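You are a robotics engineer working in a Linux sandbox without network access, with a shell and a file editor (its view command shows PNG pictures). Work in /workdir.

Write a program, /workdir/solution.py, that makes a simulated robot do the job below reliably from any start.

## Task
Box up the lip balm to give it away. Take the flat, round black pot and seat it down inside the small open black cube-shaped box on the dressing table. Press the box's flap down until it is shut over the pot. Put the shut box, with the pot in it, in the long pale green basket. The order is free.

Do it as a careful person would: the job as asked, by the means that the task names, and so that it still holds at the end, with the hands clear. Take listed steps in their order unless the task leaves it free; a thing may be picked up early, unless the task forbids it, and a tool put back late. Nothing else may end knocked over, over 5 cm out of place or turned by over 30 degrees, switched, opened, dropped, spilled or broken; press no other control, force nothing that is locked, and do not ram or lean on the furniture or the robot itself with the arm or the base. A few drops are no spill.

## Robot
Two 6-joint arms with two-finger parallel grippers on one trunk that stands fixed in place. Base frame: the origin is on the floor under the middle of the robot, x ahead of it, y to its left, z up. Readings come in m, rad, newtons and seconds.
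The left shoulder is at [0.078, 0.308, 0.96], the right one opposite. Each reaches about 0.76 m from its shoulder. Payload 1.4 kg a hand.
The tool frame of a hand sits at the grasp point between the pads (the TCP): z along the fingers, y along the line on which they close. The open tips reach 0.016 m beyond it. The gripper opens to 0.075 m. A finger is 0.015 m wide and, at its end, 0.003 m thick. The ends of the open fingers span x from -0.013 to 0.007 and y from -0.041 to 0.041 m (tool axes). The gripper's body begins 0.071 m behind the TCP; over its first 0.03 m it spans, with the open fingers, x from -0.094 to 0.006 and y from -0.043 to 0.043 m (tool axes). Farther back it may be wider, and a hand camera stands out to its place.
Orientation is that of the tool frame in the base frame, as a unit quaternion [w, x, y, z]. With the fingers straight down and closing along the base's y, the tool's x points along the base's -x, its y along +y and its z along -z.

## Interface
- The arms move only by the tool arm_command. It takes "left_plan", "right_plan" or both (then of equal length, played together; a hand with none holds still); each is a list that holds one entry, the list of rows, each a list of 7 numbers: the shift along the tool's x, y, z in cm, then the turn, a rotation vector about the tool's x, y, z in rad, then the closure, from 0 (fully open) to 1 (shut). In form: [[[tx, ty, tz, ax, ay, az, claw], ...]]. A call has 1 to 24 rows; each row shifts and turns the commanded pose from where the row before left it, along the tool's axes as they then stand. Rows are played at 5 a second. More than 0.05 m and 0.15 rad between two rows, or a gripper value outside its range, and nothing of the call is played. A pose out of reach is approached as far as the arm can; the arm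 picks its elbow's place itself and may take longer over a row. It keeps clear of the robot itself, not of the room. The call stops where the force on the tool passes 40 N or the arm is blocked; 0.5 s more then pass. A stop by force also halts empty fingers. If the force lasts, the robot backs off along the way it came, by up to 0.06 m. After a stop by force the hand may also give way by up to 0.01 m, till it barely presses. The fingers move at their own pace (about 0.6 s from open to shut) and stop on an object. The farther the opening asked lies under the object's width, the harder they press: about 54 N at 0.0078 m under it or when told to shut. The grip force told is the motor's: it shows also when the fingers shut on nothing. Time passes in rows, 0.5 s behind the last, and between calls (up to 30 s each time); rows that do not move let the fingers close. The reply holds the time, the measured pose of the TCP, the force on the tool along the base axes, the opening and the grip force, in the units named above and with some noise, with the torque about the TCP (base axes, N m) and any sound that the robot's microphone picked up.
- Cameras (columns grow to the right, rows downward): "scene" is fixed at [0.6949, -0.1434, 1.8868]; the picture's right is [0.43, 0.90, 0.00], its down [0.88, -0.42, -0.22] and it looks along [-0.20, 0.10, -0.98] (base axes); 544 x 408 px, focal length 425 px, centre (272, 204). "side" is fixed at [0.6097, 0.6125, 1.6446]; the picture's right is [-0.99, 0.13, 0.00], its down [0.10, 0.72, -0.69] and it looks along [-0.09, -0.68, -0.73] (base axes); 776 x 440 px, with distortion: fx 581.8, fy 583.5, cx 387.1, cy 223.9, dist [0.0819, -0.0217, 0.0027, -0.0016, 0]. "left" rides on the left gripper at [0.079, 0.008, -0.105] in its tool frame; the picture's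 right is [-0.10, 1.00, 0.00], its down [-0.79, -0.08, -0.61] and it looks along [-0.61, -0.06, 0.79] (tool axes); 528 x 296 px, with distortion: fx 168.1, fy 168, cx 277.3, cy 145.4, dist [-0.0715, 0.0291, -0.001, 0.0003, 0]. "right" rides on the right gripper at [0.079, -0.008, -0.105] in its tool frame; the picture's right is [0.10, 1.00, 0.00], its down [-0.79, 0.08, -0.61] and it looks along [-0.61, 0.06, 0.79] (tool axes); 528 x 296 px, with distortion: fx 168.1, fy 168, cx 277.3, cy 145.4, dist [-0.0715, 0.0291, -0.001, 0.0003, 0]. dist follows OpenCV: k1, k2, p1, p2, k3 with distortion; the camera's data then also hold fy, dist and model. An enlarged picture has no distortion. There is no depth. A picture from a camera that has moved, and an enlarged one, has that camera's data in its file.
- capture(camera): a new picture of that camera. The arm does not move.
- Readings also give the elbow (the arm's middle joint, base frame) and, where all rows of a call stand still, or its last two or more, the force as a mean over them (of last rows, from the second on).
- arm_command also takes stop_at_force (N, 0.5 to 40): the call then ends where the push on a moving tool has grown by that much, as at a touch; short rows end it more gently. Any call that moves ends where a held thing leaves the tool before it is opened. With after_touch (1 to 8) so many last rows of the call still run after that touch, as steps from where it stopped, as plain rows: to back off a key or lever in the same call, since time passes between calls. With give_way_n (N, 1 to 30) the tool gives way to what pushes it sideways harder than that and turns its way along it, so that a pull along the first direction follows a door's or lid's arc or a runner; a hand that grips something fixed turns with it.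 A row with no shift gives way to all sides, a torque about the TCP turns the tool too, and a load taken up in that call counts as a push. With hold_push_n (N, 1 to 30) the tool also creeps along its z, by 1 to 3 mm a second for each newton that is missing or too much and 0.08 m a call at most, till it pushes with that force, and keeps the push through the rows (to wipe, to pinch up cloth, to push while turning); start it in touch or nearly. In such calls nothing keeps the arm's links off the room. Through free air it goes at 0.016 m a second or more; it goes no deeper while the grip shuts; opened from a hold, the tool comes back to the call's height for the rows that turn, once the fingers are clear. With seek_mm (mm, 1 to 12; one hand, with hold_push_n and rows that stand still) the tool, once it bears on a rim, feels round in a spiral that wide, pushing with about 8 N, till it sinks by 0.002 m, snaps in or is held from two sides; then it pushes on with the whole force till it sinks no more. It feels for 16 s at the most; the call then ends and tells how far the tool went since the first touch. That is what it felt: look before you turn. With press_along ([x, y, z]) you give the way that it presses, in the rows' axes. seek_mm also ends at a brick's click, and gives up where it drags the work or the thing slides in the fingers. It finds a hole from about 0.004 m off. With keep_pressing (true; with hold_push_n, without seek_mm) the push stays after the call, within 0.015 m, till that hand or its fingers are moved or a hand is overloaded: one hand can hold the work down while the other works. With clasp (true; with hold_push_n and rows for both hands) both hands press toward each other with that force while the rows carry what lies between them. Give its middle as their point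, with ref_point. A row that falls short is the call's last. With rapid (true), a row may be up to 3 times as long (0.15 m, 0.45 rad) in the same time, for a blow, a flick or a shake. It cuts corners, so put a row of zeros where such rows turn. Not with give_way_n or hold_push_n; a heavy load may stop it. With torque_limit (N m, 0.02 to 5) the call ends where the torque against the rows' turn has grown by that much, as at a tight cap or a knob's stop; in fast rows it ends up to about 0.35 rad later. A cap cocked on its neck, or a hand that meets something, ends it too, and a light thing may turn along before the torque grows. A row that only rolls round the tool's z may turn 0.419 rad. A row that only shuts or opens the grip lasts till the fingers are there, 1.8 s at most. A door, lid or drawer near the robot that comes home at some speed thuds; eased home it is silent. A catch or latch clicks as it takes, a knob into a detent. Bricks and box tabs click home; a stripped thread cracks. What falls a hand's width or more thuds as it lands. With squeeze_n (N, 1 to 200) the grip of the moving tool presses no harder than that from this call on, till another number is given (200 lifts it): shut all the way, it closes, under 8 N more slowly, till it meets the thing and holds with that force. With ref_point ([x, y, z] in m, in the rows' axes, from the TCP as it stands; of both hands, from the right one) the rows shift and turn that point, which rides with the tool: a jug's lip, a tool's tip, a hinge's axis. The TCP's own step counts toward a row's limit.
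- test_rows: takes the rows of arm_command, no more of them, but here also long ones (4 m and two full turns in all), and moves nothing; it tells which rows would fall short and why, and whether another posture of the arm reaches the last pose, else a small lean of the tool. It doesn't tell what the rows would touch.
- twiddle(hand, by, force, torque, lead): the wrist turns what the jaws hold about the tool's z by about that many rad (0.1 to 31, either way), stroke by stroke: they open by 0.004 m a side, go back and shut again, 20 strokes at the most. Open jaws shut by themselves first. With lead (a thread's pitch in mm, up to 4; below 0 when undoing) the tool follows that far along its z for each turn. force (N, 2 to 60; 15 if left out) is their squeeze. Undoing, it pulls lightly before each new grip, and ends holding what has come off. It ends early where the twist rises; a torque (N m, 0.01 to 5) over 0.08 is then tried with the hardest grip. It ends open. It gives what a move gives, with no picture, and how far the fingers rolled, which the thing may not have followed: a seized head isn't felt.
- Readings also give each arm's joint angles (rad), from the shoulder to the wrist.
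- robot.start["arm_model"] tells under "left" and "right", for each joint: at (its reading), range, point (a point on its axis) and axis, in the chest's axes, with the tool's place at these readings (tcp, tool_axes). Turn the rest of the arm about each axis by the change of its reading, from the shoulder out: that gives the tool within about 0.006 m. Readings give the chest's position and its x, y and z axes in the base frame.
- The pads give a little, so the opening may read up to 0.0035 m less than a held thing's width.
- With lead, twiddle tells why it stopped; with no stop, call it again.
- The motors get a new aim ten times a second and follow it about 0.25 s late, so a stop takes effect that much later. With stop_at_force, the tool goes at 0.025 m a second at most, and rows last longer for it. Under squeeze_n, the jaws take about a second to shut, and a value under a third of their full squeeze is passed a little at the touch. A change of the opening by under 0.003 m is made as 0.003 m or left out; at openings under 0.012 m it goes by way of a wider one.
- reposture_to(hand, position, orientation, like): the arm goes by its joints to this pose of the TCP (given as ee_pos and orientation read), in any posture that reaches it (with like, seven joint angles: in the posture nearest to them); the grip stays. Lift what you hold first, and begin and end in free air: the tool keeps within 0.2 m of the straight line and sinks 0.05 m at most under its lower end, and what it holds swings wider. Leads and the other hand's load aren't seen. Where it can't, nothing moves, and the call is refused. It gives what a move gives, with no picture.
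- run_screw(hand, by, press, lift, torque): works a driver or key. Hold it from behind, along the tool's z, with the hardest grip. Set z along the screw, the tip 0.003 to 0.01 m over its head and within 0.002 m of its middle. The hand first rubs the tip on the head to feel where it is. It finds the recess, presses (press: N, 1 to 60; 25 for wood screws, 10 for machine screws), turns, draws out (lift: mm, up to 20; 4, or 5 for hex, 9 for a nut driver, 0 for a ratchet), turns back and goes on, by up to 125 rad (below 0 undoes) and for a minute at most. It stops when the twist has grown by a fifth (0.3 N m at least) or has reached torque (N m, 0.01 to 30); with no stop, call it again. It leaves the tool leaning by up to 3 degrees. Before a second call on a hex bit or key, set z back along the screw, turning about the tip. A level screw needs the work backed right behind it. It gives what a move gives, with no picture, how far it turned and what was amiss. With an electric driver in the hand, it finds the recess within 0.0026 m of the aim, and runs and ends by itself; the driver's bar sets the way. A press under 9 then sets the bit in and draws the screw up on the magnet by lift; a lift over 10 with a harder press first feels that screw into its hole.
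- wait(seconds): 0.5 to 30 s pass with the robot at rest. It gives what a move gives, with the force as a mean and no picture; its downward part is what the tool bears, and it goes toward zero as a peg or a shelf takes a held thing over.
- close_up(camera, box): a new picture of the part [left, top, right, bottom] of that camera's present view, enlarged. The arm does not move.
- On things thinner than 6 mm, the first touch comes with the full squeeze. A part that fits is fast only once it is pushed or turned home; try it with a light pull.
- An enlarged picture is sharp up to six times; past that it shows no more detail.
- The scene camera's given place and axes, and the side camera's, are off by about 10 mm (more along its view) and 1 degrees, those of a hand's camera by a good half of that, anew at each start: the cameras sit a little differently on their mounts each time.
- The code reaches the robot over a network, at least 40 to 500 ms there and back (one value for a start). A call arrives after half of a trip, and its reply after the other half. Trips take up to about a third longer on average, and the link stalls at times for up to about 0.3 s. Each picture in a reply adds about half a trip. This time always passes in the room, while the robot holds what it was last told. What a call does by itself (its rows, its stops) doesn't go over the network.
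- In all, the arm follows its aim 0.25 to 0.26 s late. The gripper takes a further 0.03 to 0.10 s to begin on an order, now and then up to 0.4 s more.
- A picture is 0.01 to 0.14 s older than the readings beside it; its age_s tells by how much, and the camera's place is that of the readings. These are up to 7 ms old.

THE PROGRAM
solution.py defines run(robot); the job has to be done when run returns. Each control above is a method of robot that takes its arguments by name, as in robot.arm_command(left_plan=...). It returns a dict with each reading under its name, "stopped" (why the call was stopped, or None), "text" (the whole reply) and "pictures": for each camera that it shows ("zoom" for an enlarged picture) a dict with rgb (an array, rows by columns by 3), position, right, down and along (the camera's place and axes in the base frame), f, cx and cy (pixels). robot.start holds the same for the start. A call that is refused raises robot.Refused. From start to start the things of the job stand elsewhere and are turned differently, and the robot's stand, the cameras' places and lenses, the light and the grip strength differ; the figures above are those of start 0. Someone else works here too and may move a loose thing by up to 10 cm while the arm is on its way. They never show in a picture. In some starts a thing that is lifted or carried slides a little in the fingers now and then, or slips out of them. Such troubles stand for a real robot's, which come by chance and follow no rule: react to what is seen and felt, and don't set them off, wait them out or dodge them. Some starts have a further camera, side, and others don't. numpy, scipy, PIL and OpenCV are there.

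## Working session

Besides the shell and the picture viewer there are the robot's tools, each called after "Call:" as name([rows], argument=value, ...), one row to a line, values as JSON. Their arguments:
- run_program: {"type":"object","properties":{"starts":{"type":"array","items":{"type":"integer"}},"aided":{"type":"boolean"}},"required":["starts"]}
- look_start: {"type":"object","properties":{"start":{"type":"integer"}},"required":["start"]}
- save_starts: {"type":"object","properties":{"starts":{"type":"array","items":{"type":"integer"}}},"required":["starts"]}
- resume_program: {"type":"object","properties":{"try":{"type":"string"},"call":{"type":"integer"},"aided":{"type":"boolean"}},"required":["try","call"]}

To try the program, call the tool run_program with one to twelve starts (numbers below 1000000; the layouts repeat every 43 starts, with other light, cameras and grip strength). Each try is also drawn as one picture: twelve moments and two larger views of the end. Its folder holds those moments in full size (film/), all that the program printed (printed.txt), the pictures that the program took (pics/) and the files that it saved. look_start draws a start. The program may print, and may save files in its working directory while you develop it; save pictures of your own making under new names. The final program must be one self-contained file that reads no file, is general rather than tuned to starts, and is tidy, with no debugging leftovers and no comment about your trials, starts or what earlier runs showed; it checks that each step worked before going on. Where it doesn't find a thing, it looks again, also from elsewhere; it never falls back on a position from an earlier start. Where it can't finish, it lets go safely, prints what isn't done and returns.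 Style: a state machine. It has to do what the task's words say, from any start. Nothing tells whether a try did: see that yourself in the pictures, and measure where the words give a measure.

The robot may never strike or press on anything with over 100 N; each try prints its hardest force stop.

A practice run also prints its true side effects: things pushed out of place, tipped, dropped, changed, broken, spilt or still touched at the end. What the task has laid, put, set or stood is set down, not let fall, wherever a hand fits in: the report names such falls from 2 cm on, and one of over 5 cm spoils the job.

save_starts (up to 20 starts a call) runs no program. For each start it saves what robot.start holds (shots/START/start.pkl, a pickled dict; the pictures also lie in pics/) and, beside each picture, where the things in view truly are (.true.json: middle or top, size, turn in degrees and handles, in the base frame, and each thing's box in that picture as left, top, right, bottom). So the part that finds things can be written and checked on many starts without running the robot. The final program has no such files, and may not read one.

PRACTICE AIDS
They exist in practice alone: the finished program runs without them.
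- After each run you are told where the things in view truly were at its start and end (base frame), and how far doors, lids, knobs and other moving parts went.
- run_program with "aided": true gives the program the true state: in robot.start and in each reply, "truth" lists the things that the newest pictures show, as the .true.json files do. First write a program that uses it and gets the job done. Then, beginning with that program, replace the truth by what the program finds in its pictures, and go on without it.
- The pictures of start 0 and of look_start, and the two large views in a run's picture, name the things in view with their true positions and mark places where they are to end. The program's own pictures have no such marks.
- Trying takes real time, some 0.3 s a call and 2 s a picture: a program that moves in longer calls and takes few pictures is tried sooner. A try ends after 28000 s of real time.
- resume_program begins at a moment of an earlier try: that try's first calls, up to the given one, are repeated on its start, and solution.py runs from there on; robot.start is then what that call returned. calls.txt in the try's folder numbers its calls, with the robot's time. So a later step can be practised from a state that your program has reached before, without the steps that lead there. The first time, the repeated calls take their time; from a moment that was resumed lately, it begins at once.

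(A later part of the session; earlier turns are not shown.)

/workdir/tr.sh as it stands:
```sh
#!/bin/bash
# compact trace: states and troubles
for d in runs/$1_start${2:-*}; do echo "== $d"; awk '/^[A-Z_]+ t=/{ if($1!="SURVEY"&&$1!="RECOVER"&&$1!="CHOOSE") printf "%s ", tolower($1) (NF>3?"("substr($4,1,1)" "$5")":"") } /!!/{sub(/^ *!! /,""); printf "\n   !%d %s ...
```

Call:
run_program(starts=[2,5,6,7,9,10,11,12], aided=true)

```text
start 2: the program ran to its end; ended at 265 s after 125 calls; force stops 0; side effects: none; picture: runs/017_start2/film.png
truly, at the start (base frame, m): lip balm pot middle [0.58, 0.2, 0.764], turned -90.0 degrees; lip balm box middle [0.671, -0.015, 0.77], turned 89.0 degrees; lip balm box flap middle [0.645, -0.014, 0.813], turned to 105.0 degrees (shut 0.0, open 170.0); give away basket top [0.59, -0.161, 0.752], turned 164.0 degrees; give away basket middle [0.59, -0.161, 0.778], turned 164.0 degrees
truly, at the end (base frame, m): lip balm pot middle [0.55, -0.146, 0.766], turned -70.0 degrees; lip balm box middle [0.548, -0.147, 0.773], turned -106.0 degrees; lip balm box flap middle [0.548, -0.147, 0.794], turned to -0.0 degrees (shut 0.0, open 170.0); give away basket top [0.59, -0.161, 0.752], turned 164.0 degrees; slim liquid lipstick wand cap middle [0.21, 0.794, 0.652], turned -9.0 degrees; slim liquid lipstick wand cap middle [0.192, 0.796, 0.651], turned 17.0 degrees; slim liquid lipstick wand cap middle [0.2, 0.807, 0.652], turned -47.0 degrees; slim liquid lipstick wand cap middle [0.16, 0.8, 0.652], turned 0.0 degrees; lip palette box middle [0.241, 0.769, 0.64], turned 123.0 degrees; slim liquid lipstick wand cap middle [0.17, 0.812, 0.652], turned 35.0 degrees; slim liquid lipstick wand cap middle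 [0.186, 0.818, 0.652], turned -83.0 degrees
truly, parts that move: lip balm box flap turns from 0 (shut) to 170 (open) degrees: 105 at the start, -0 to 105 on the way, -0 at the end; parcel scale tare button slides from 0 (shut) to 2 (open) mm: -0 at the start, -0 to -0 on the way, -0 at the end; lipstick carton flap turns from 0 (shut) to 170 (open) degrees: -0 at the start, -0 to -0 on the way, -0 at the end; lipstick carton flap turns from 0 (shut) to 170 (open) degrees: -0 at the start, -0 to -0 on the way, -0 at the end; lipstick carton flap turns from 0 (shut) to 170 (open) degrees: -0 at the start, -0 to -0 on the way, -0 at the end; right unit top drawer slides from 0 (shut) to 400 (open) mm: 0 at the start, 0 to 0 on the way, 0 at the end
setbacks 0 moves 1 delivered True calls 125

start 5: the program ran to its end; ended at 261 s after 124 calls; force stops 0; side effects: none; picture: runs/017_start5/film.png
truly, at the start (base frame, m): lip balm pot middle [0.63, 0.2, 0.764], turned -90.0 degrees; lip balm box middle [0.69, -0.082, 0.77], turned -6.0 degrees; lip balm box flap middle [0.693, -0.056, 0.813], turned to 105.0 degrees (shut 0.0, open 170.0); give away basket top [0.642, -0.265, 0.752], turned 12.0 degrees; give away basket middle [0.642, -0.265, 0.778], turned 12.0 degrees
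truly, at the end (base frame, m): lip balm pot middle [0.571, -0.282, 0.766], turned 161.0 degrees; lip balm box middle [0.571, -0.28, 0.773], turned -168.0 degrees; lip balm box flap middle [0.571, -0.28, 0.794], turned to -0.0 degrees (shut 0.0, open 170.0); give away basket top [0.642, -0.265, 0.752], turned 12.0 degrees; slim liquid lipstick wand cap middle [0.242, 0.796, 0.651], turned 17.0 degrees; slim liquid lipstick wand cap middle [0.26, 0.794, 0.652], turned -9.0 degrees; balm pot lid middle [0.571, -0.282, 0.776], turned 161.0 degrees; slim liquid lipstick wand cap middle [0.21, 0.8, 0.652], turned 0.0 degrees; slim liquid lipstick wand cap middle [0.25, 0.807, 0.652], turned -47.0 degrees; slim liquid lipstick wand cap middle [0.17, 0.803, 0.652], turned -32.0 degrees; lip palette box middle [0.291, 0.769, 0.64], turned 123.0 degrees; slim liquid lipstick wand cap middle [0.22, 0.812, 0.652], turned 35.0 degrees; slim liquid lipstick wand cap middle [0.236, 0.818, 0.652], turned -83.0 degrees
truly, parts that move: lip balm box flap turns from 0 (shut) to 170 (open) degrees: 105 at the start, -0 to 105 on the way, -0 at the end; parcel scale tare button slides from 0 (shut) to 2 (open) mm: -0 at the start, -0 to -0 on the way, -0 at the end; lipstick carton flap turns from 0 (shut) to 170 (open) degrees: -0 at the start, -0 to -0 on the way, -0 at the end; right unit top drawer slides from 0 (shut) to 400 (open) mm: 0 at the start, 0 to 0 on the way, 0 at the end; lipstick carton flap turns from 0 (shut) to 170 (open) degrees: -0 at the start, -0 to -0 on the way, -0 at the end; lipstick carton flap turns from 0 (shut) to 170 (open) degrees: -0 at the start, -0 to -0 on the way, -0 at the end; cooler door turns from 0 (shut) to 115 (open) degrees: 0 at the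 start, 0 to 0 on the way, 0 at the end; right unit second drawer slides from 0 (shut) to 400 (open) mm: 0 at the start, 0 to 0 on the way, 0 at the end
setbacks 0 moves 1 delivered True calls 124

start 6: the program ran to its end; ended at 260 s after 121 calls; force stops 0; side effects: none; picture: runs/017_start6/film.png
truly, at the start (base frame, m): lip balm pot middle [0.68, 0.25, 0.764], turned -90.0 degrees; lip balm box middle [0.591, 0.067, 0.77], turned 95.0 degrees; lip balm box flap middle [0.565, 0.064, 0.813], turned to 105.0 degrees (shut 0.0, open 170.0); give away basket top [0.773, -0.202, 0.752], turned 173.0 degrees
truly, at the end (base frame, m): lip balm pot middle [0.695, -0.195, 0.766], turned -160.0 degrees; lip balm box middle [0.696, -0.194, 0.773], turned 172.0 degrees; lip balm box flap middle [0.696, -0.194, 0.794], turned to 0.0 degrees (shut 0.0, open 170.0); give away basket top [0.773, -0.202, 0.752], turned 173.0 degrees
truly, parts that move: lip balm box flap turns from 0 (shut) to 170 (open) degrees: 105 at the start, -0 to 105.3 on the way, 0 at the end; lipstick carton flap turns from 0 (shut) to 170 (open) degrees: -0 at the start, -0 to -0 on the way, -0 at the end; lipstick carton flap turns from 0 (shut) to 170 (open) degrees: -0 at the start, -0 to -0 on the way, -0 at the end; lipstick carton flap turns from 0 (shut) to 170 (open) degrees: -0 at the start, -0 to -0 on the way, -0 at the end; right unit top drawer slides from 0 (shut) to 400 (open) mm: 0 at the start, 0 to 0 on the way, 0 at the end; parcel scale tare button slides from 0 (shut) to 2 (open) mm: -0 at the start, -0 to -0 on the way, -0 at the end; cooler door turns from 0 (shut) to 115 (open) degrees: 0 at the start, 0 to 0 on the way, 0 at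 the end; right unit second drawer slides from 0 (shut) to 400 (open) mm: 0 at the start, 0 to 0 on the way, 0 at the end
setbacks 0 moves 1 delivered True calls 121

start 7: the program ran to its end; ended at 318 s after 151 calls; force stops 0; side effects: none; picture: runs/017_start7/film.png
truly, at the start (base frame, m): lip balm pot middle [0.63, 0.25, 0.764], turned -90.0 degrees; lip balm box middle [0.577, -0.031, 0.77], turned 159.0 degrees; lip balm box flap middle [0.568, -0.056, 0.813], turned to 105.0 degrees (shut 0.0, open 170.0); give away basket top [0.676, -0.291, 0.752], turned -162.0 degrees
truly, at the end (base frame, m): lip balm pot middle [0.6, -0.296, 0.766], turned 110.0 degrees; lip balm box middle [0.602, -0.294, 0.773], turned 100.0 degrees; lip balm box flap middle [0.602, -0.294, 0.794], turned to -0.0 degrees (shut 0.0, open 170.0); give away basket top [0.676, -0.272, 0.752], turned -170.0 degrees
truly, parts that move: lip balm box flap turns from 0 (shut) to 170 (open) degrees: 105 at the start, -0 to 105 on the way, -0 at the end; parcel scale tare button slides from 0 (shut) to 2 (open) mm: -0 at the start, -0 to -0 on the way, -0 at the end; lipstick carton flap turns from 0 (shut) to 170 (open) degrees: -0 at the start, -0 to -0 on the way, -0 at the end; lipstick carton flap turns from 0 (shut) to 170 (open) degrees: -0 at the start, -0 to -0 on the way, -0 at the end; right unit top drawer slides from 0 (shut) to 400 (open) mm: 0 at the start, 0 to 0 on the way, 0 at the end; cooler door turns from 0 (shut) to 115 (open) degrees: 0 at the start, 0 to 0 on the way, 0 at the end; right unit second drawer slides from 0 (shut) to 400 (open) mm: 0 at the start, 0 to 0 on the way, 0 at the end
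setbacks 1 moves 1 delivered True calls 151

start 9: the program ran to its end; ended at 324 s after 159 calls; force stops 0; side effects: none; picture: runs/017_start9/film.png
truly, at the start (base frame, m): lip balm pot middle [0.63, 0.2, 0.764], turned -90.0 degrees; lip balm box middle [0.666, -0.059, 0.77], turned -98.0 degrees; lip balm box flap middle [0.692, -0.063, 0.813], turned to 105.0 degrees (shut 0.0, open 170.0); give away basket top [0.665, -0.327, 0.752], turned 148.0 degrees
truly, at the end (base frame, m): lip balm pot middle [0.603, -0.292, 0.766], turned -113.0 degrees; lip balm box middle [0.605, -0.292, 0.773], turned -122.0 degrees; lip balm box flap middle [0.605, -0.292, 0.794], turned to -0.0 degrees (shut 0.0, open 170.0); give away basket top [0.665, -0.327, 0.752], turned 148.0 degrees; slim liquid lipstick wand cap middle [0.26, 0.794, 0.652], turned -9.0 degrees; slim liquid lipstick wand cap middle [0.242, 0.796, 0.651], turned 17.0 degrees; slim liquid lipstick wand cap middle [0.21, 0.8, 0.652], turned 0.0 degrees
truly, parts that move: lip balm box flap turns from 0 (shut) to 170 (open) degrees: 105 at the start, -0 to 105 on the way, -0 at the end; parcel scale tare button slides from 0 (shut) to 2 (open) mm: -0 at the start, -0 to -0 on the way, -0 at the end; right unit top drawer slides from 0 (shut) to 400 (open) mm: 0 at the start, 0 to 0 on the way, 0 at the end; cooler door turns from 0 (shut) to 115 (open) degrees: 0 at the start, 0 to 0 on the way, 0 at the end; right unit second drawer slides from 0 (shut) to 400 (open) mm: 0 at the start, 0 to 0 on the way, 0 at the end
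setbacks 1 moves 1 delivered True calls 159

start 10: the program ran to its end; ended at 805 s after 460 calls; force stops 0; side effects: none; picture: runs/017_start10/film.png
truly, at the start (base frame, m): lip balm pot middle [0.58, 0.2, 0.764], turned -90.0 degrees; lip balm box middle [0.605, -0.037, 0.77], turned 86.0 degrees; lip balm box flap middle [0.579, -0.035, 0.813], turned to 105.0 degrees (shut 0.0, open 170.0); give away basket top [0.658, -0.215, 0.752], turned 155.0 degrees
truly, at the end (base frame, m): lip balm pot middle [0.518, -0.006, 0.763], turned -122.0 degrees; lip balm box middle [0.518, -0.006, 0.77], turned -141.0 degrees; lip balm box flap middle [0.534, -0.026, 0.813], turned to 105.3 degrees (shut 0.0, open 170.0); give away basket top [0.658, -0.215, 0.752], turned 155.0 degrees; slim liquid lipstick wand cap middle [0.21, 0.794, 0.652], turned -9.0 degrees; slim liquid lipstick wand cap middle [0.192, 0.796, 0.651], turned 17.0 degrees; slim liquid lipstick wand cap middle [0.2, 0.807, 0.652], turned -47.0 degrees; slim liquid lipstick wand cap middle [0.16, 0.8, 0.652], turned 0.0 degrees; lip palette box middle [0.241, 0.769, 0.64], turned 123.0 degrees
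truly, parts that move: lip balm box flap turns from 0 (shut) to 170 (open) degrees: 105 at the start, 105 to 105.3 on the way, 105.3 at the end; parcel scale tare button slides from 0 (shut) to 2 (open) mm: -0 at the start, -0 to -0 on the way, -0 at the end; lipstick carton flap turns from 0 (shut) to 170 (open) degrees: -0 at the start, -0 to -0 on the way, -0 at the end; lipstick carton flap turns from 0 (shut) to 170 (open) degrees: -0 at the start, -0 to -0 on the way, -0 at the end; lipstick twist barrel turns from 0 (shut) to 360 (open) degrees: -0 at the start, -0 to -0 on the way, -0 at the end; lipstick carton flap turns from 0 (shut) to 170 (open) degrees: -0 at the start, -0 to -0 on the way, -0 at the end; right unit top drawer slides from 0 (shut) to 400 (open) mm: 0 at the start, 0 to 0 on the way, 0 at the end; cooler door turns from 0 (shut) to 115 (open) degrees: 0 at the start, 0 to 0 on the way, 0 at the end
setbacks 10 moves 1 delivered False calls 460

start 11: the program ran to its end; ended at 244 s after 146 calls; force stops 0; side effects: none; picture: runs/017_start11/film.png
truly, at the start (base frame, m): lip balm pot middle [0.63, 0.2, 0.764], turned -90.0 degrees; lip balm box middle [0.541, 0.032, 0.77], turned 22.0 degrees; lip balm box flap middle [0.531, 0.056, 0.813], turned to 105.0 degrees (shut 0.0, open 170.0); give away basket top [0.732, -0.147, 0.752], turned -166.0 degrees
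truly, at the end (base frame, m): lip balm pot middle [0.603, 0.105, 0.764], turned -101.0 degrees; lip balm box middle [0.541, 0.032, 0.77], turned 22.0 degrees; lip balm box flap middle [0.531, 0.056, 0.813], turned to 105.0 degrees (shut 0.0, open 170.0); give away basket top [0.732, -0.147, 0.752], turned -166.0 degrees; slim liquid lipstick wand cap middle [0.26, 0.794, 0.652], turned -9.0 degrees; slim liquid lipstick wand cap middle [0.242, 0.796, 0.651], turned 17.0 degrees; slim liquid lipstick wand cap middle [0.21, 0.8, 0.652], turned 0.0 degrees; slim liquid lipstick wand cap middle [0.25, 0.807, 0.652], turned -47.0 degrees
truly, parts that move: lip balm box flap turns from 0 (shut) to 170 (open) degrees: 105 at the start, 105 to 105 on the way, 105 at the end; lipstick carton flap turns from 0 (shut) to 170 (open) degrees: -0 at the start, -0 to -0 on the way, -0 at the end; lipstick carton flap turns from 0 (shut) to 170 (open) degrees: -0 at the start, -0 to -0 on the way, -0 at the end; lipstick twist barrel turns from 0 (shut) to 360 (open) degrees: -0 at the start, -0 to -0 on the way, -0 at the end; lipstick twist barrel turns from 0 (shut) to 360 (open) degrees: -0 at the start, -0 to -0 on the way, -0 at the end; lipstick carton flap turns from 0 (shut) to 170 (open) degrees: -0 at the start, -0 to -0 on the way, -0 at the end; lipstick twist barrel turns from 0 (shut) to 360 (open) degrees: -0 at the start, -0 to -0 on the way, -0 at the end
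setbacks 10 moves 0 delivered False calls 146

start 12: the program ran to its end; ended at 186 s after 94 calls; force stops 0; side effects: none; picture: runs/017_start12/film.png
truly, at the start (base frame, m): lip balm pot middle [0.58, 0.2, 0.764], turned -90.0 degrees; lip balm box middle [0.524, -0.109, 0.77], turned -140.0 degrees; lip balm box flap middle [0.541, -0.129, 0.813], turned to 105.0 degrees (shut 0.0, open 170.0); give away basket top [0.648, -0.121, 0.752], turned 74.0 degrees; balm pot lid middle [0.58, 0.2, 0.774], turned -90.0 degrees; give away basket middle [0.648, -0.121, 0.778], turned 74.0 degrees; keep basket middle [0.58, 0.2, 0.778], turned -90.0 degrees
truly, at the end (base frame, m): lip balm pot middle [0.628, -0.196, 0.766], turned -170.0 degrees; lip balm box middle [0.627, -0.197, 0.773], turned 172.0 degrees; lip balm box flap middle [0.627, -0.197, 0.794], turned to -0.0 degrees (shut 0.0, open 170.0); give away basket top [0.648, -0.121, 0.752], turned 74.0 degrees; slim liquid lipstick wand cap middle [0.21, 0.794, 0.652], turned -9.0 degrees; slim liquid lipstick wand cap middle [0.192, 0.796, 0.651], turned 17.0 degrees; slim liquid lipstick wand cap middle [0.16, 0.8, 0.652], turned 0.0 degrees; slim liquid lipstick wand cap middle [0.2, 0.807, 0.652], turned -47.0 degrees; lip palette box middle [0.241, 0.769, 0.64], turned 123.0 degrees
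truly, parts that move: lip balm box flap turns from 0 (shut) to 170 (open) degrees: 105 at the start, -0 to 105 on the way, -0 at the end; lipstick carton flap turns from 0 (shut) to 170 (open) degrees: -0 at the start, -0 to -0 on the way, -0 at the end; lipstick carton flap turns from 0 (shut) to 170 (open) degrees: -0 at the start, -0 to -0 on the way, -0 at the end; parcel scale tare button slides from 0 (shut) to 2 (open) mm: -0 at the start, -0 to -0 on the way, -0 at the end; right unit top drawer slides from 0 (shut) to 400 (open) mm: 0 at the start, 0 to 0 on the way, 0 at the end; cooler door turns from 0 (shut) to 115 (open) degrees: 0 at the start, 0 to 0 on the way, 0 at the end; right unit second drawer slides from 0 (shut) to 400 (open) mm: 0 at the start, 0 to 0 on the way, 0 at the end
setbacks 0 moves 0 delivered True calls 94
```

```bash
cd /workdir && ./tr.sh 017; sed -n 1,400p runs/017_start10/out.txt | cut -c1-220 | awk '/SEAT_POT/{f=1} f' | head -90
```

```text
== runs/017_start10
get_bearings move_box(r 5.1) search fetch_pot(l 0.3) seat_pot search 
   !114 Trouble in search: the pot is not in sight
get_bearings search 
   !161 Trouble in search: the pot is not in sight
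get_bearings search 
give_up Not done: put the pot in the box; shut the flap; put the box in the green basket
== runs/017_start11
search get_bearings search fetch_pot(l 5.7) 
   !43 Slipped in take: the left arm was stopped: stopped in row 6 (left hand): the held thing left the tool; the commanded pose is now t
search fetch_pot(l 5.8) seat_pot 
   !72 Slipped in seat_pot: the left arm was stopped: stopped in row 9 (left hand): the held thing left the tool; the commanded pose is n
search fetch_pot(l 5.4) 
   !96 Slipped in take: the left arm was stopped: stopped in row 8 (left hand): the held thing left the tool; the commanded pose is now t
search 
   !112 Trouble in choose: no hand can get at the pot
search 
   !127 Trouble in choose: no hand can get at the pot
give_up Not done: put the pot in the box; shut the flap; put the box in the green basket
== runs/017_start12
get_bearings fetch_pot(l 0.2) seat_pot shut_flap(r 0.3) deliver(r 0.5) finish Done: the pot is in the shut box, and the box is in the green basket.
== runs/017_start2
get_bearings move_box(r 6.3) fetch_pot(l 1.9) seat_pot shut_flap(r 0.2) deliver(r 1.0) finish Done: the pot is in the shut box, and the box is in the green basket.
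== runs/017_start5
get_bearings move_box(r 15.8) fetch_pot(l 4.8) seat_pot shut_flap(r 0.4) deliver(r 1.7) finish Done: the pot is in the shut box, and the box is in the green basket.
== runs/017_start6
get_bearings move_box(r 14.7) fetch_pot(l 3.3) seat_pot shut_flap(r 0.2) deliver(r 4.9) finish Done: the pot is in the shut box, and the box is in the green basket.
== runs/017_start7
get_bearings move_box(r 5.4) fetch_pot(l 0.2) seat_pot shut_flap(r 0.4) deliver(r 1.3) search deliver(r 4.8) 
   !135 Trouble in take: the fingers missed the box
search finish Done: the pot is in the shut box, and the box is in the green basket.
== runs/017_start9
get_bearings move_box(l 4.4) fetch_pot(l 0.0) seat_pot shut_flap(l 0.4) deliver(r 1.2) 
   !106 Slipped in deliver: the right arm was stopped: stopped in row 9 (right hand): the held thing left the tool; the commanded pose is 
get_bearings deliver(r 1.4) search finish Done: the pot is in the shut box, and the box is in the green basket.
SEAT_POT t=129 real=149 
  over_box p41 sw-10 hinge rel -8
    #27 held 0.94 0.94 0.94 0.94 0.94 hits 136 fl 0 sd [0.5 0.1 0.2]
      slid [-0.9  0.3  0.3  0.4  0.6 -0. ] tip [ 1.9 -0.3 16.2] pitch 42 w 35.6 pot=([0.509, -0.007, 0.883], -123.0, 5) box=([0.519, -0.007, 0.77], -141.0, 0) flap=105.3
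  over_box p42 sw-10 hinge rel -8
    #28 l box 1.00 hits 145 fl 106 sd [0.5 0.2 0.3]
      miss [ 5.1  8.3  2.5 -0.3 -0.3  0.1] yaw -51
  over_box p42 sw-10 hinge rel -9
    #29 l box 0.98 hits 159 fl 106 sd [0.4 0.2 0.2]
      miss [-0.6  0.2  0.  -0.3 -0.1 -0.1] yaw -52
      settle False [-0.5  0.4 -0.4] calls 2
    #30 l box 0.97 hits 155 fl 106 sd [0.4 0.2 0.2]
      miss [ 0.5 -1.  -0.2 -0.2 -0.3 -0.1] yaw -52
      settle True [-0.7 -0.6 -0.1] calls 0
      dip 17.1 lead 11 [-2.6  0.1 37.1] False
    #31 l box 1.00 hits 136 fl 105 sd [0.4 0.2 0.2]
      lowered True [ 0.1 -0.  25.4] box moved [-1.4 -0.8 -0.  -0.2 -0.  -0.1] pot=([0.518, -0.006, 0.787], -122.0, 1) box=([0.518, -0.006, 0.77], -141.0, 0) flap=105.3
  let_go at [524.6   0.5 775.4] in box [-1.3 -0.8 25.4]
SURVEY t=151 real=195 
    filled 0.289
    filled 0.299
    #32 scene 0.37 0.39 0.39 0.40 0.49 0.21 hits 108 fl -0 sd [0.6 1.5 4. ]
    #33 scene 0.12 0.10 0.05 0.13 0.90 0.12 hits 216 fl -5 sd [0.5 0.4 1.9]
    #34 scene 0.24 0.19 0.07 0.33 0.05 0.11 hits 51 fl 104 sd [0.5 3.5 6.7]
  pot None box None packed True shut False | pot=([0.518, -0.006, 0.763], -122.0, 0) box=([0.518, -0.006, 0.77], -141.0, 0) flap=105.3
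SEARCH t=158 real=210 
    filled 0.165
    filled 0.166
    #35 scene 1.22 1.00 0.96 0.55 0.88 0.11 hits 236 fl 105 sd [0.5 1.3 1.7]
    #36 scene 0.19 0.23 0.14 0.19 0.61 0.12 hits 116 fl -4 sd [3.2 2.5 8.4]
    #37 scene 1.22 0.99 0.93 0.54 0.89 0.10 hits 236 fl 105 sd [0.5 1.2 1.7]
  pot None box (array([500.9,  14.8, 750. ]), -52, 106, array([121.6, 100.3,  95.5,  54.7])) packed False shut False | pot=([0.518, -0.006, 0.763], -122.0, 0) box=([0.518, -0.006, 0.77], -141.0, 0) flap=105.3
    filled 0.101
    #38 scene 0.10 0.05 0.07 0.05 0.04 0.13 hits 18 fl 0 sd [5.3 1.6 3. ]
    #39 scene 1.19 0.75 1.11 1.14 1.17 0.29 hits 198 fl 105 sd [0.4 0.2 0.5]
  pot None box (array([500.9,  14.8, 750. ]), -52, 106, array([121.6, 100.3,  95.5,  54.7])) packed False shut False | pot=([0.518, -0.006, 0.763], -122.0, 0) box=([0.518, -0.006, 0.77], -141.0, 0) flap=105.3
    filled 0.066
    #40 scene 0.06 0.11 0.09 0.16 0.13 0.15 hits 28 fl 106 sd [23.7  2.6 22.1]
    #41 scene 0.96 0.94 0.70 0.77 0.90 0.24 hits 197 fl 106 sd [0.5 0.2 0.4]
  pot None box (array([500.9,  14.8, 750. ]), -52, 106, array([121.6, 100.3,  95.5,  54.7])) packed False shut False | pot=([0.518, -0.006, 0.763], -122.0, 0) box=([0.518, -0.006, 0.77], -141.0, 0) flap=105.3
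    filled 0.932
    filled 0.122
    #42 scene 0.24 0.09 0.54 0.02 0.32 0.24 hits 48 fl 89 sd [ 7.2 13.3  7.1]
    #43 scene 1.08 0.66 1.06 1.11 1.09 0.11 hits 148 fl 107 sd [0.4 0.2 0.5]
  pot None box (array([500.9,  14.8, 750. ]), -52, 106, array([121.6, 100.3,  95.5,  54.7])) packed False shut False | pot=([0.518, -0.006, 0.763], -122.0, 0) box=([0.518, -0.006, 0.77], -141.0, 0) flap=105.3
    filled 0.138
    #44 scene 0.58 0.79 0.52 0.74 0.76 0.21 hits 140 fl 104 sd [0.5 0.6 0.6]
    #45 scene 0.13 0.05 0.09 0.03 0.13 0.27 hits 36 fl 0 sd [6.7 8.7 4.5]
  pot None box (array([500.9,  14.8, 750. ]), -52, 106, array([121.6, 100.3,  95.5,  54.7])) packed False shut False | pot=([0.518, -0.006, 0.763], -122.0, 0) box=([0.518, -0.006, 0.77], -141.0, 0) flap=105.3
  !! Trouble in search: the pot is not in sight
RECOVER t=200 real=269 
SURVEY t=200 real=269 
    filled 0.288
    filled 0.306
    filled 0.239
    #46 scene 0.37 0.38 0.41 0.43 0.50 0.19 hits 109 fl -0 sd [0.6 1.5 4.2]
    #47 scene 0.12 0.09 0.09 0.10 0.91 0.08 hits 219 fl -5 sd [0.5 0.4 1.8]
    #48 scene 0.23 0.12 0.08 0.30 0.08 0.11 hits 47 fl 104 sd [0.4 2.3 4.3]
    #49 scene 0.55 0.96 0.79 0.23 0.93 0.25 hits 183 fl 105 sd [0.4 0.6 2. ]
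  pot None box (array([529.9,   0.5, 750. ]), -52, 106, array([96.1, 78.7, 22.8, 55.4])) packed True shut False | pot=([0.518, -0.006, 0.763], -122.0, 0) box=([0.518, -0.006, 0.77], -141.0, 0) flap=105.3
GET_BEARINGS t=200 real=277 
    #50 l box 0.99 0.83 0.82 0.97 hits 151 fl 105 sd [0.7 0.3 0.5]
      miss [  1.6 -16.1   1.7  -1.5  -0.5   2.5] yaw -52
    #51 r box 1.15 hits 151 fl 105 sd [0.2 0.5 0.4]
      miss [-3.7 -6.4  5.6  1.3 -2.7  4.1] yaw -51
SURVEY t=225 real=298 
    filled 0.289
    filled 0.234
    filled 0.301
    #52 scene 0.39 0.37 0.41 0.43 0.49 0.18 hits 107 fl -0 sd [0.6 1.5 4. ]
    #53 scene 0.27 0.09 0.44 0.26 0.94 0.07 hits 226 fl -5 sd [0.4 0.3 1.7]
    #54 scene 0.05 0.23 0.01 0.36 0.10 0.14 hits 56 fl 104 sd [0.6 4.9 9.5]
  pot None box None packed True shut False | pot=([0.518, -0.006, 0.763], -122.0, 0) box=([0.518, -0.006, 0.77], -141.0, 0) flap=105.3
SEARCH t=225 real=304 
    filled 0.167
    filled 0.165
    #55 scene 1.23 0.99 0.95 0.55 0.91 0.10 hits 236 fl 105 sd [0.5 1.3 1.7]
    #56 scene 0.11 0.07 0.12 0.09 0.61 0.20 hits 117 fl -4 sd [2.5 2.  6.5]
    #57 scene 1.23 1.00 0.95 0.56 0.91 0.09 hits 238 fl 105 sd [0.5 1.2 1.7]
  pot None box (array([500.9,  14.8, 750. ]), -52, 105, array([122.9,  99.4,  95.2,  55.2])) packed False shut False | pot=([0.518, -0.006, 0.763], -122.0, 0) box=([0.518, -0.006, 0.77], -141.0, 0) flap=105.3
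    filled 0.100
    #58 scene 0.03 0.07 0.06 0.05 0.06 0.15 hits 20 fl 0 sd [4.6 1.5 2.5]
    #59 scene 1.18 0.75 1.12 1.29 1.20 0.27 hits 196 fl 96 sd [0.2 0.4 0.5]
  pot None box (array([500.9,  14.8, 750. ]), -52, 105, array([122.9,  99.4,  95.2,  55.2])) packed False shut False | pot=([0.518, -0.006, 0.763], -122.0, 0) box=([0.518, -0.006, 0.77], -141.0, 0) flap=105.3
    filled 0.075
    #60 scene 0.10 0.20 0.10 0.04 0.16 0.13 hits 34 fl 105 sd [22.4  4.   7.3]
    #61 scene 0.97 0.95 0.73 0.77 0.90 0.24 hits 196 fl 105 sd [0.5 0.2 0.4]
  pot None box (array([500.9,  14.8, 750. ]), -52, 105, array([122.9,  99.4,  95.2,  55.2])) packed False shut False | pot=([0.518, -0.006, 0.763], -122.0, 0) box=([0.518, -0.006, 0.77], -141.0, 0) flap=105.3
    filled 0.119
    #62 scene 0.04 0.03 0.32 0.03 0.03 0.29 hits 31 fl 89 sd [4.  8.5 5.4]
```

```bash
cd /workdir && cut -c1-220 runs/017_start11/out.txt | head -90
```

```text
SURVEY t=0 real=0 
    #0 scene 0.12 0.11 0.13 0.10 0.09 0.03 hits 21 fl 104 sd [1.  1.4 7.3]
    #1 scene 0.10 0.10 0.10 0.10 0.04 1.16 hits 152 fl 0 sd [0.4 0.3 2.3]
  pot [632.9 207.4 752. ] box None packed False shut False | pot=([0.63, 0.2, 0.764], -90.0, 0) box=([0.541, 0.032, 0.77], 22.0, 0) flap=105.0
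SEARCH t=7 real=11 
    filled 0.263
    filled 0.224
    #2 scene 0.82 0.94 0.78 0.47 0.72 0.12 hits 181 fl 104 sd [0.9 0.2 1.3]
    #3 scene 0.39 0.36 0.23 0.29 0.39 0.22 hits 77 fl 105 sd [1.  2.2 3.3]
    #4 scene 0.15 0.16 0.08 0.07 0.16 0.88 hits 155 fl 0 sd [0.8 0.8 1.7]
    #5 scene 0.15 0.15 0.12 0.06 0.12 0.07 hits 39 fl 102 sd [2.  1.5 3.4]
  pot [632.9 207.4 752. ] box (array([540.9,  40.7, 750. ]), 111, 105, array([94.3, 78. , 47.2, 82.4])) packed False shut False | pot=([0.63, 0.2, 0.764], -90.0, 0) box=([0.541, 0.032, 0.77], 22.0, 0) flap=105.0
GET_BEARINGS t=7 real=20 
    #6 cal left 0.90 0.90 0.90 0.90 0.90 hits 233 fl 0 sd [0.6 0.3 0.2]
    #7 l box 1.13 0.82 0.58 0.75 hits 130 fl 105 sd [0.6 0.3 0.5]
      miss [-15.5   4.9   3.6   0.2   1.3   0.1] yaw 111
    #8 cal right 0.88 0.88 0.88 0.55 0.37 hits 203 fl 0 sd [0.7 0.3 0.2]
    #9 r box 0.97 hits 140 fl 105 sd [0.3 0.5 0.4]
      miss [ 8.  -8.3 11.6 -2.5 -2.9 -3.1] yaw 112
SURVEY t=38 real=42 
    #10 scene 0.12 0.08 0.13 0.11 0.09 0.02 hits 21 fl 103 sd [0.9 1.4 8. ]
    #11 scene 0.11 0.11 0.10 0.10 0.13 1.16 hits 152 fl 0 sd [0.4 0.3 2.4]
    #12 scene 0.11 0.10 0.11 0.10 0.98 0.27 hits 248 fl -5 sd [0.6 0.4 1.8]
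  pot [632.9 207.4 752. ] box None packed False shut False | pot=([0.63, 0.2, 0.764], -90.0, 0) box=([0.541, 0.032, 0.77], 22.0, 0) flap=105.0
SEARCH t=38 real=48 
    filled 0.262
    #13 scene 0.82 0.94 0.77 0.47 0.71 0.12 hits 178 fl 105 sd [0.9 0.2 1.3]
    #14 scene 0.08 0.08 0.08 0.07 0.41 0.21 hits 86 fl 2 sd [2.2 0.9 3.1]
    #15 scene 0.15 0.16 0.08 0.08 0.16 0.88 hits 155 fl 0 sd [0.8 0.8 1.7]
    #16 scene 0.15 0.16 0.10 0.06 0.15 0.07 hits 36 fl 103 sd [1.4 1.8 3. ]
  pot [632.9 207.4 752. ] box (array([540.9,  40.7, 750. ]), 111, 105, array([93.7, 76.6, 47.2, 81.9])) packed False shut False | pot=([0.63, 0.2, 0.764], -90.0, 0) box=([0.541, 0.032, 0.77], 22.0, 0) flap=105.0
CHOOSE t=38 real=57 
FETCH_POT t=38 real=60 left 5.7 w=0.037
    #17 l box 1.13 hits 134 fl 105 sd [0.5 0.3 0.5]
      miss [-4.9  2.2 -0.4  0.2  0.1  0.1] yaw 111
    #18 l pot 0.97 hits 147 fl 0 sd [0.6 0.2 0.4]
      miss [-0.5  1.1 -2.8  0.2 -0.7  0. ] yaw -0
  take pot p25 sw0 tip [-1.5  0.2 16. ]
    #19 l pot 0.96 hits 172 fl 0 sd [0.3 0.2 0.2]
      miss [-1.3 -0.8  1.2  0.3 -0.1 -0. ] yaw -0
      settle False [-0.2 -0.4  0.5] calls 2
   says ['stopped in row 6 (left hand): the held thing left the tool; the commanded pose is now the measured one']
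  !! Slipped in take: the left arm was stopped: stopped in row 6 (left hand): the held thing left the tool; the commanded pose is now the measured one
RECOVER t=82 real=88 
SURVEY t=82 real=88 
    #20 scene 0.13 0.10 0.13 0.11 0.08 0.11 hits 22 fl 101 sd [0.8 1.3 7.5]
    #21 scene 0.12 0.11 0.12 0.12 0.14 0.90 hits 87 fl 0 sd [0.5 0.5 3.1]
  pot [641.9 226.  752. ] box None packed False shut False | pot=([0.639, 0.219, 0.764], -75.0, 0) box=([0.541, 0.032, 0.77], 22.0, 0) flap=105.0
SEARCH t=89 real=98 
    filled 0.262
    filled 0.266
    #22 scene 0.83 0.96 0.78 0.50 0.72 0.11 hits 182 fl 104 sd [0.9 0.2 1.3]
    #23 scene 0.40 0.37 0.23 0.30 0.40 0.22 hits 79 fl 105 sd [1.  2.2 3.3]
    #24 scene 0.14 0.16 0.08 0.06 0.18 0.87 hits 156 fl 0 sd [0.7 0.7 1.7]
    #25 scene 0.14 0.15 0.11 0.06 0.12 0.05 hits 34 fl 102 sd [1.4 1.8 3.1]
  pot [641.9 226.  752. ] box (array([540.9,  40.7, 750. ]), 111, 105, array([95.8, 78.3, 50. , 83.3])) packed False shut False | pot=([0.639, 0.219, 0.764], -75.0, 0) box=([0.541, 0.032, 0.77], 22.0, 0) flap=105.0
CHOOSE t=89 real=106 
FETCH_POT t=89 real=109 left 5.8 w=0.037
    #26 l box 1.11 hits 129 fl 105 sd [0.5 0.3 0.5]
      miss [-4.  -0.8  1.6  0.2  0.   0.2] yaw 111
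    #27 l pot 0.95 hits 146 fl 0 sd [0.6 0.2 0.4]
      miss [ 1.6  2.4 -2.8 -0.1 -0.8  0. ] yaw -0
  take pot p25 sw0 tip [-1.5  0.2 16. ]
    #28 l pot 0.96 hits 173 fl 0 sd [0.3 0.1 0.2]
      miss [-0.5  1.9  1.2 -0.  -0.4 -0. ] yaw -0
      settle True [0.7 0.3 0.1] calls 0
    #29 held 0.95 0.16 0.95 0.15 0.95 hits 157 fl 0 sd [0.4 0.1 0.2]
      slid [-1.7  0.9 -8.5  2.   2.  -0. ] tip [ 0.3  0.1 24.9] pitch 27 w 35.9 pot=([0.636, 0.222, 0.807], -76.0, 2) box=([0.541, 0.032, 0.77], 22.0, 0) flap=105.0
SEAT_POT t=129 real=136 
  over_box p27 sw-40 hinge rel -180
   says ['stopped in row 9 (left hand): the held thing left the tool; the commanded pose is now the measured one']
  !! Slipped in seat_pot: the left arm was stopped: stopped in row 9 (left hand): the held thing left the tool; the commanded pose is now the measured one
RECOVER t=132 real=139 
SURVEY t=132 real=139 
    #30 scene 0.10 0.09 0.13 0.08 0.07 0.15 hits 20 fl 0 sd [ 1.5  1.  12. ]
    #31 scene 0.10 0.10 0.10 0.10 0.09 0.91 hits 87 fl 0 sd [0.5 0.4 3. ]
  pot [616.4 143.2 752. ] box None packed False shut False | pot=([0.613, 0.134, 0.764], -104.0, 0) box=([0.541, 0.032, 0.77], 22.0, 0) flap=105.0
SEARCH t=140 real=149 
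    filled 0.263
    #32 scene 0.83 0.96 0.77 0.47 0.72 0.13 hits 182 fl 105 sd [0.9 0.2 1.3]
    #33 scene 0.39 0.38 0.25 0.30 0.40 0.22 hits 84 fl 3 sd [2.1 0.9 3. ]
    #34 scene 0.13 0.09 0.07 0.14 0.15 0.89 hits 154 fl 0 sd [0.7 0.9 1.6]
    #35 scene 0.15 0.14 0.12 0.05 0.10 0.07 hits 39 fl 102 sd [2.  1.6 3.5]
  pot [616.4 143.2 752. ] box (array([540.9,  40.7, 750. ]), 111, 105, array([95.8, 77.4, 47.4, 83.3])) packed False shut False | pot=([0.613, 0.134, 0.764], -104.0, 0) box=([0.541, 0.032, 0.77], 22.0, 0) flap=105.0
CHOOSE t=140 real=158 
FETCH_POT t=140 real=161 left 5.4 w=0.037
    #36 l box 1.11 hits 130 fl 106 sd [0.5 0.3 0.5]
      miss [-5.5  1.5  1.5  0.3 -0.3  0.1] yaw 111
    #37 l pot 0.95 hits 145 fl 0 sd [0.6 0.3 0.4]
      miss [ 1.  -3.1 -3.2  0.3 -0.6  0. ] yaw -0
```

```bash
cd /workdir && python3 pick.py 017:10:32,33,34,35,46,49 017:11:0,1,2,12,20,29 && cat pick.py
```

```text
# pick.py out run:start:n,n,n ...   -> montage of tiles
import sys,cv2,numpy as np
T=[]
for a in sys.argv[1:]:
    r,s,ns=a.split(':')
    for n in map(int,ns.split(',')):
        M=cv2.imread(f'/workdir/runs/{r}_start{s}/m{n//30}.jpg'); i=n%30; t=M[222*(i//5):222*(i//5+1),396*(i%5):396*(i%5+1)].copy(); cv2.putText(t,'s'+s,(4,214),0,.5,(0,0,255),1); T.append(t)
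c=min(4,len(T))
while len(T)%c: T.append(T[0]*0)
cv2.imwrite('/tmp/a.png',np.vstack([np.hstack(T[k:k+c]) for k in range(0,len(T),c)]))
```

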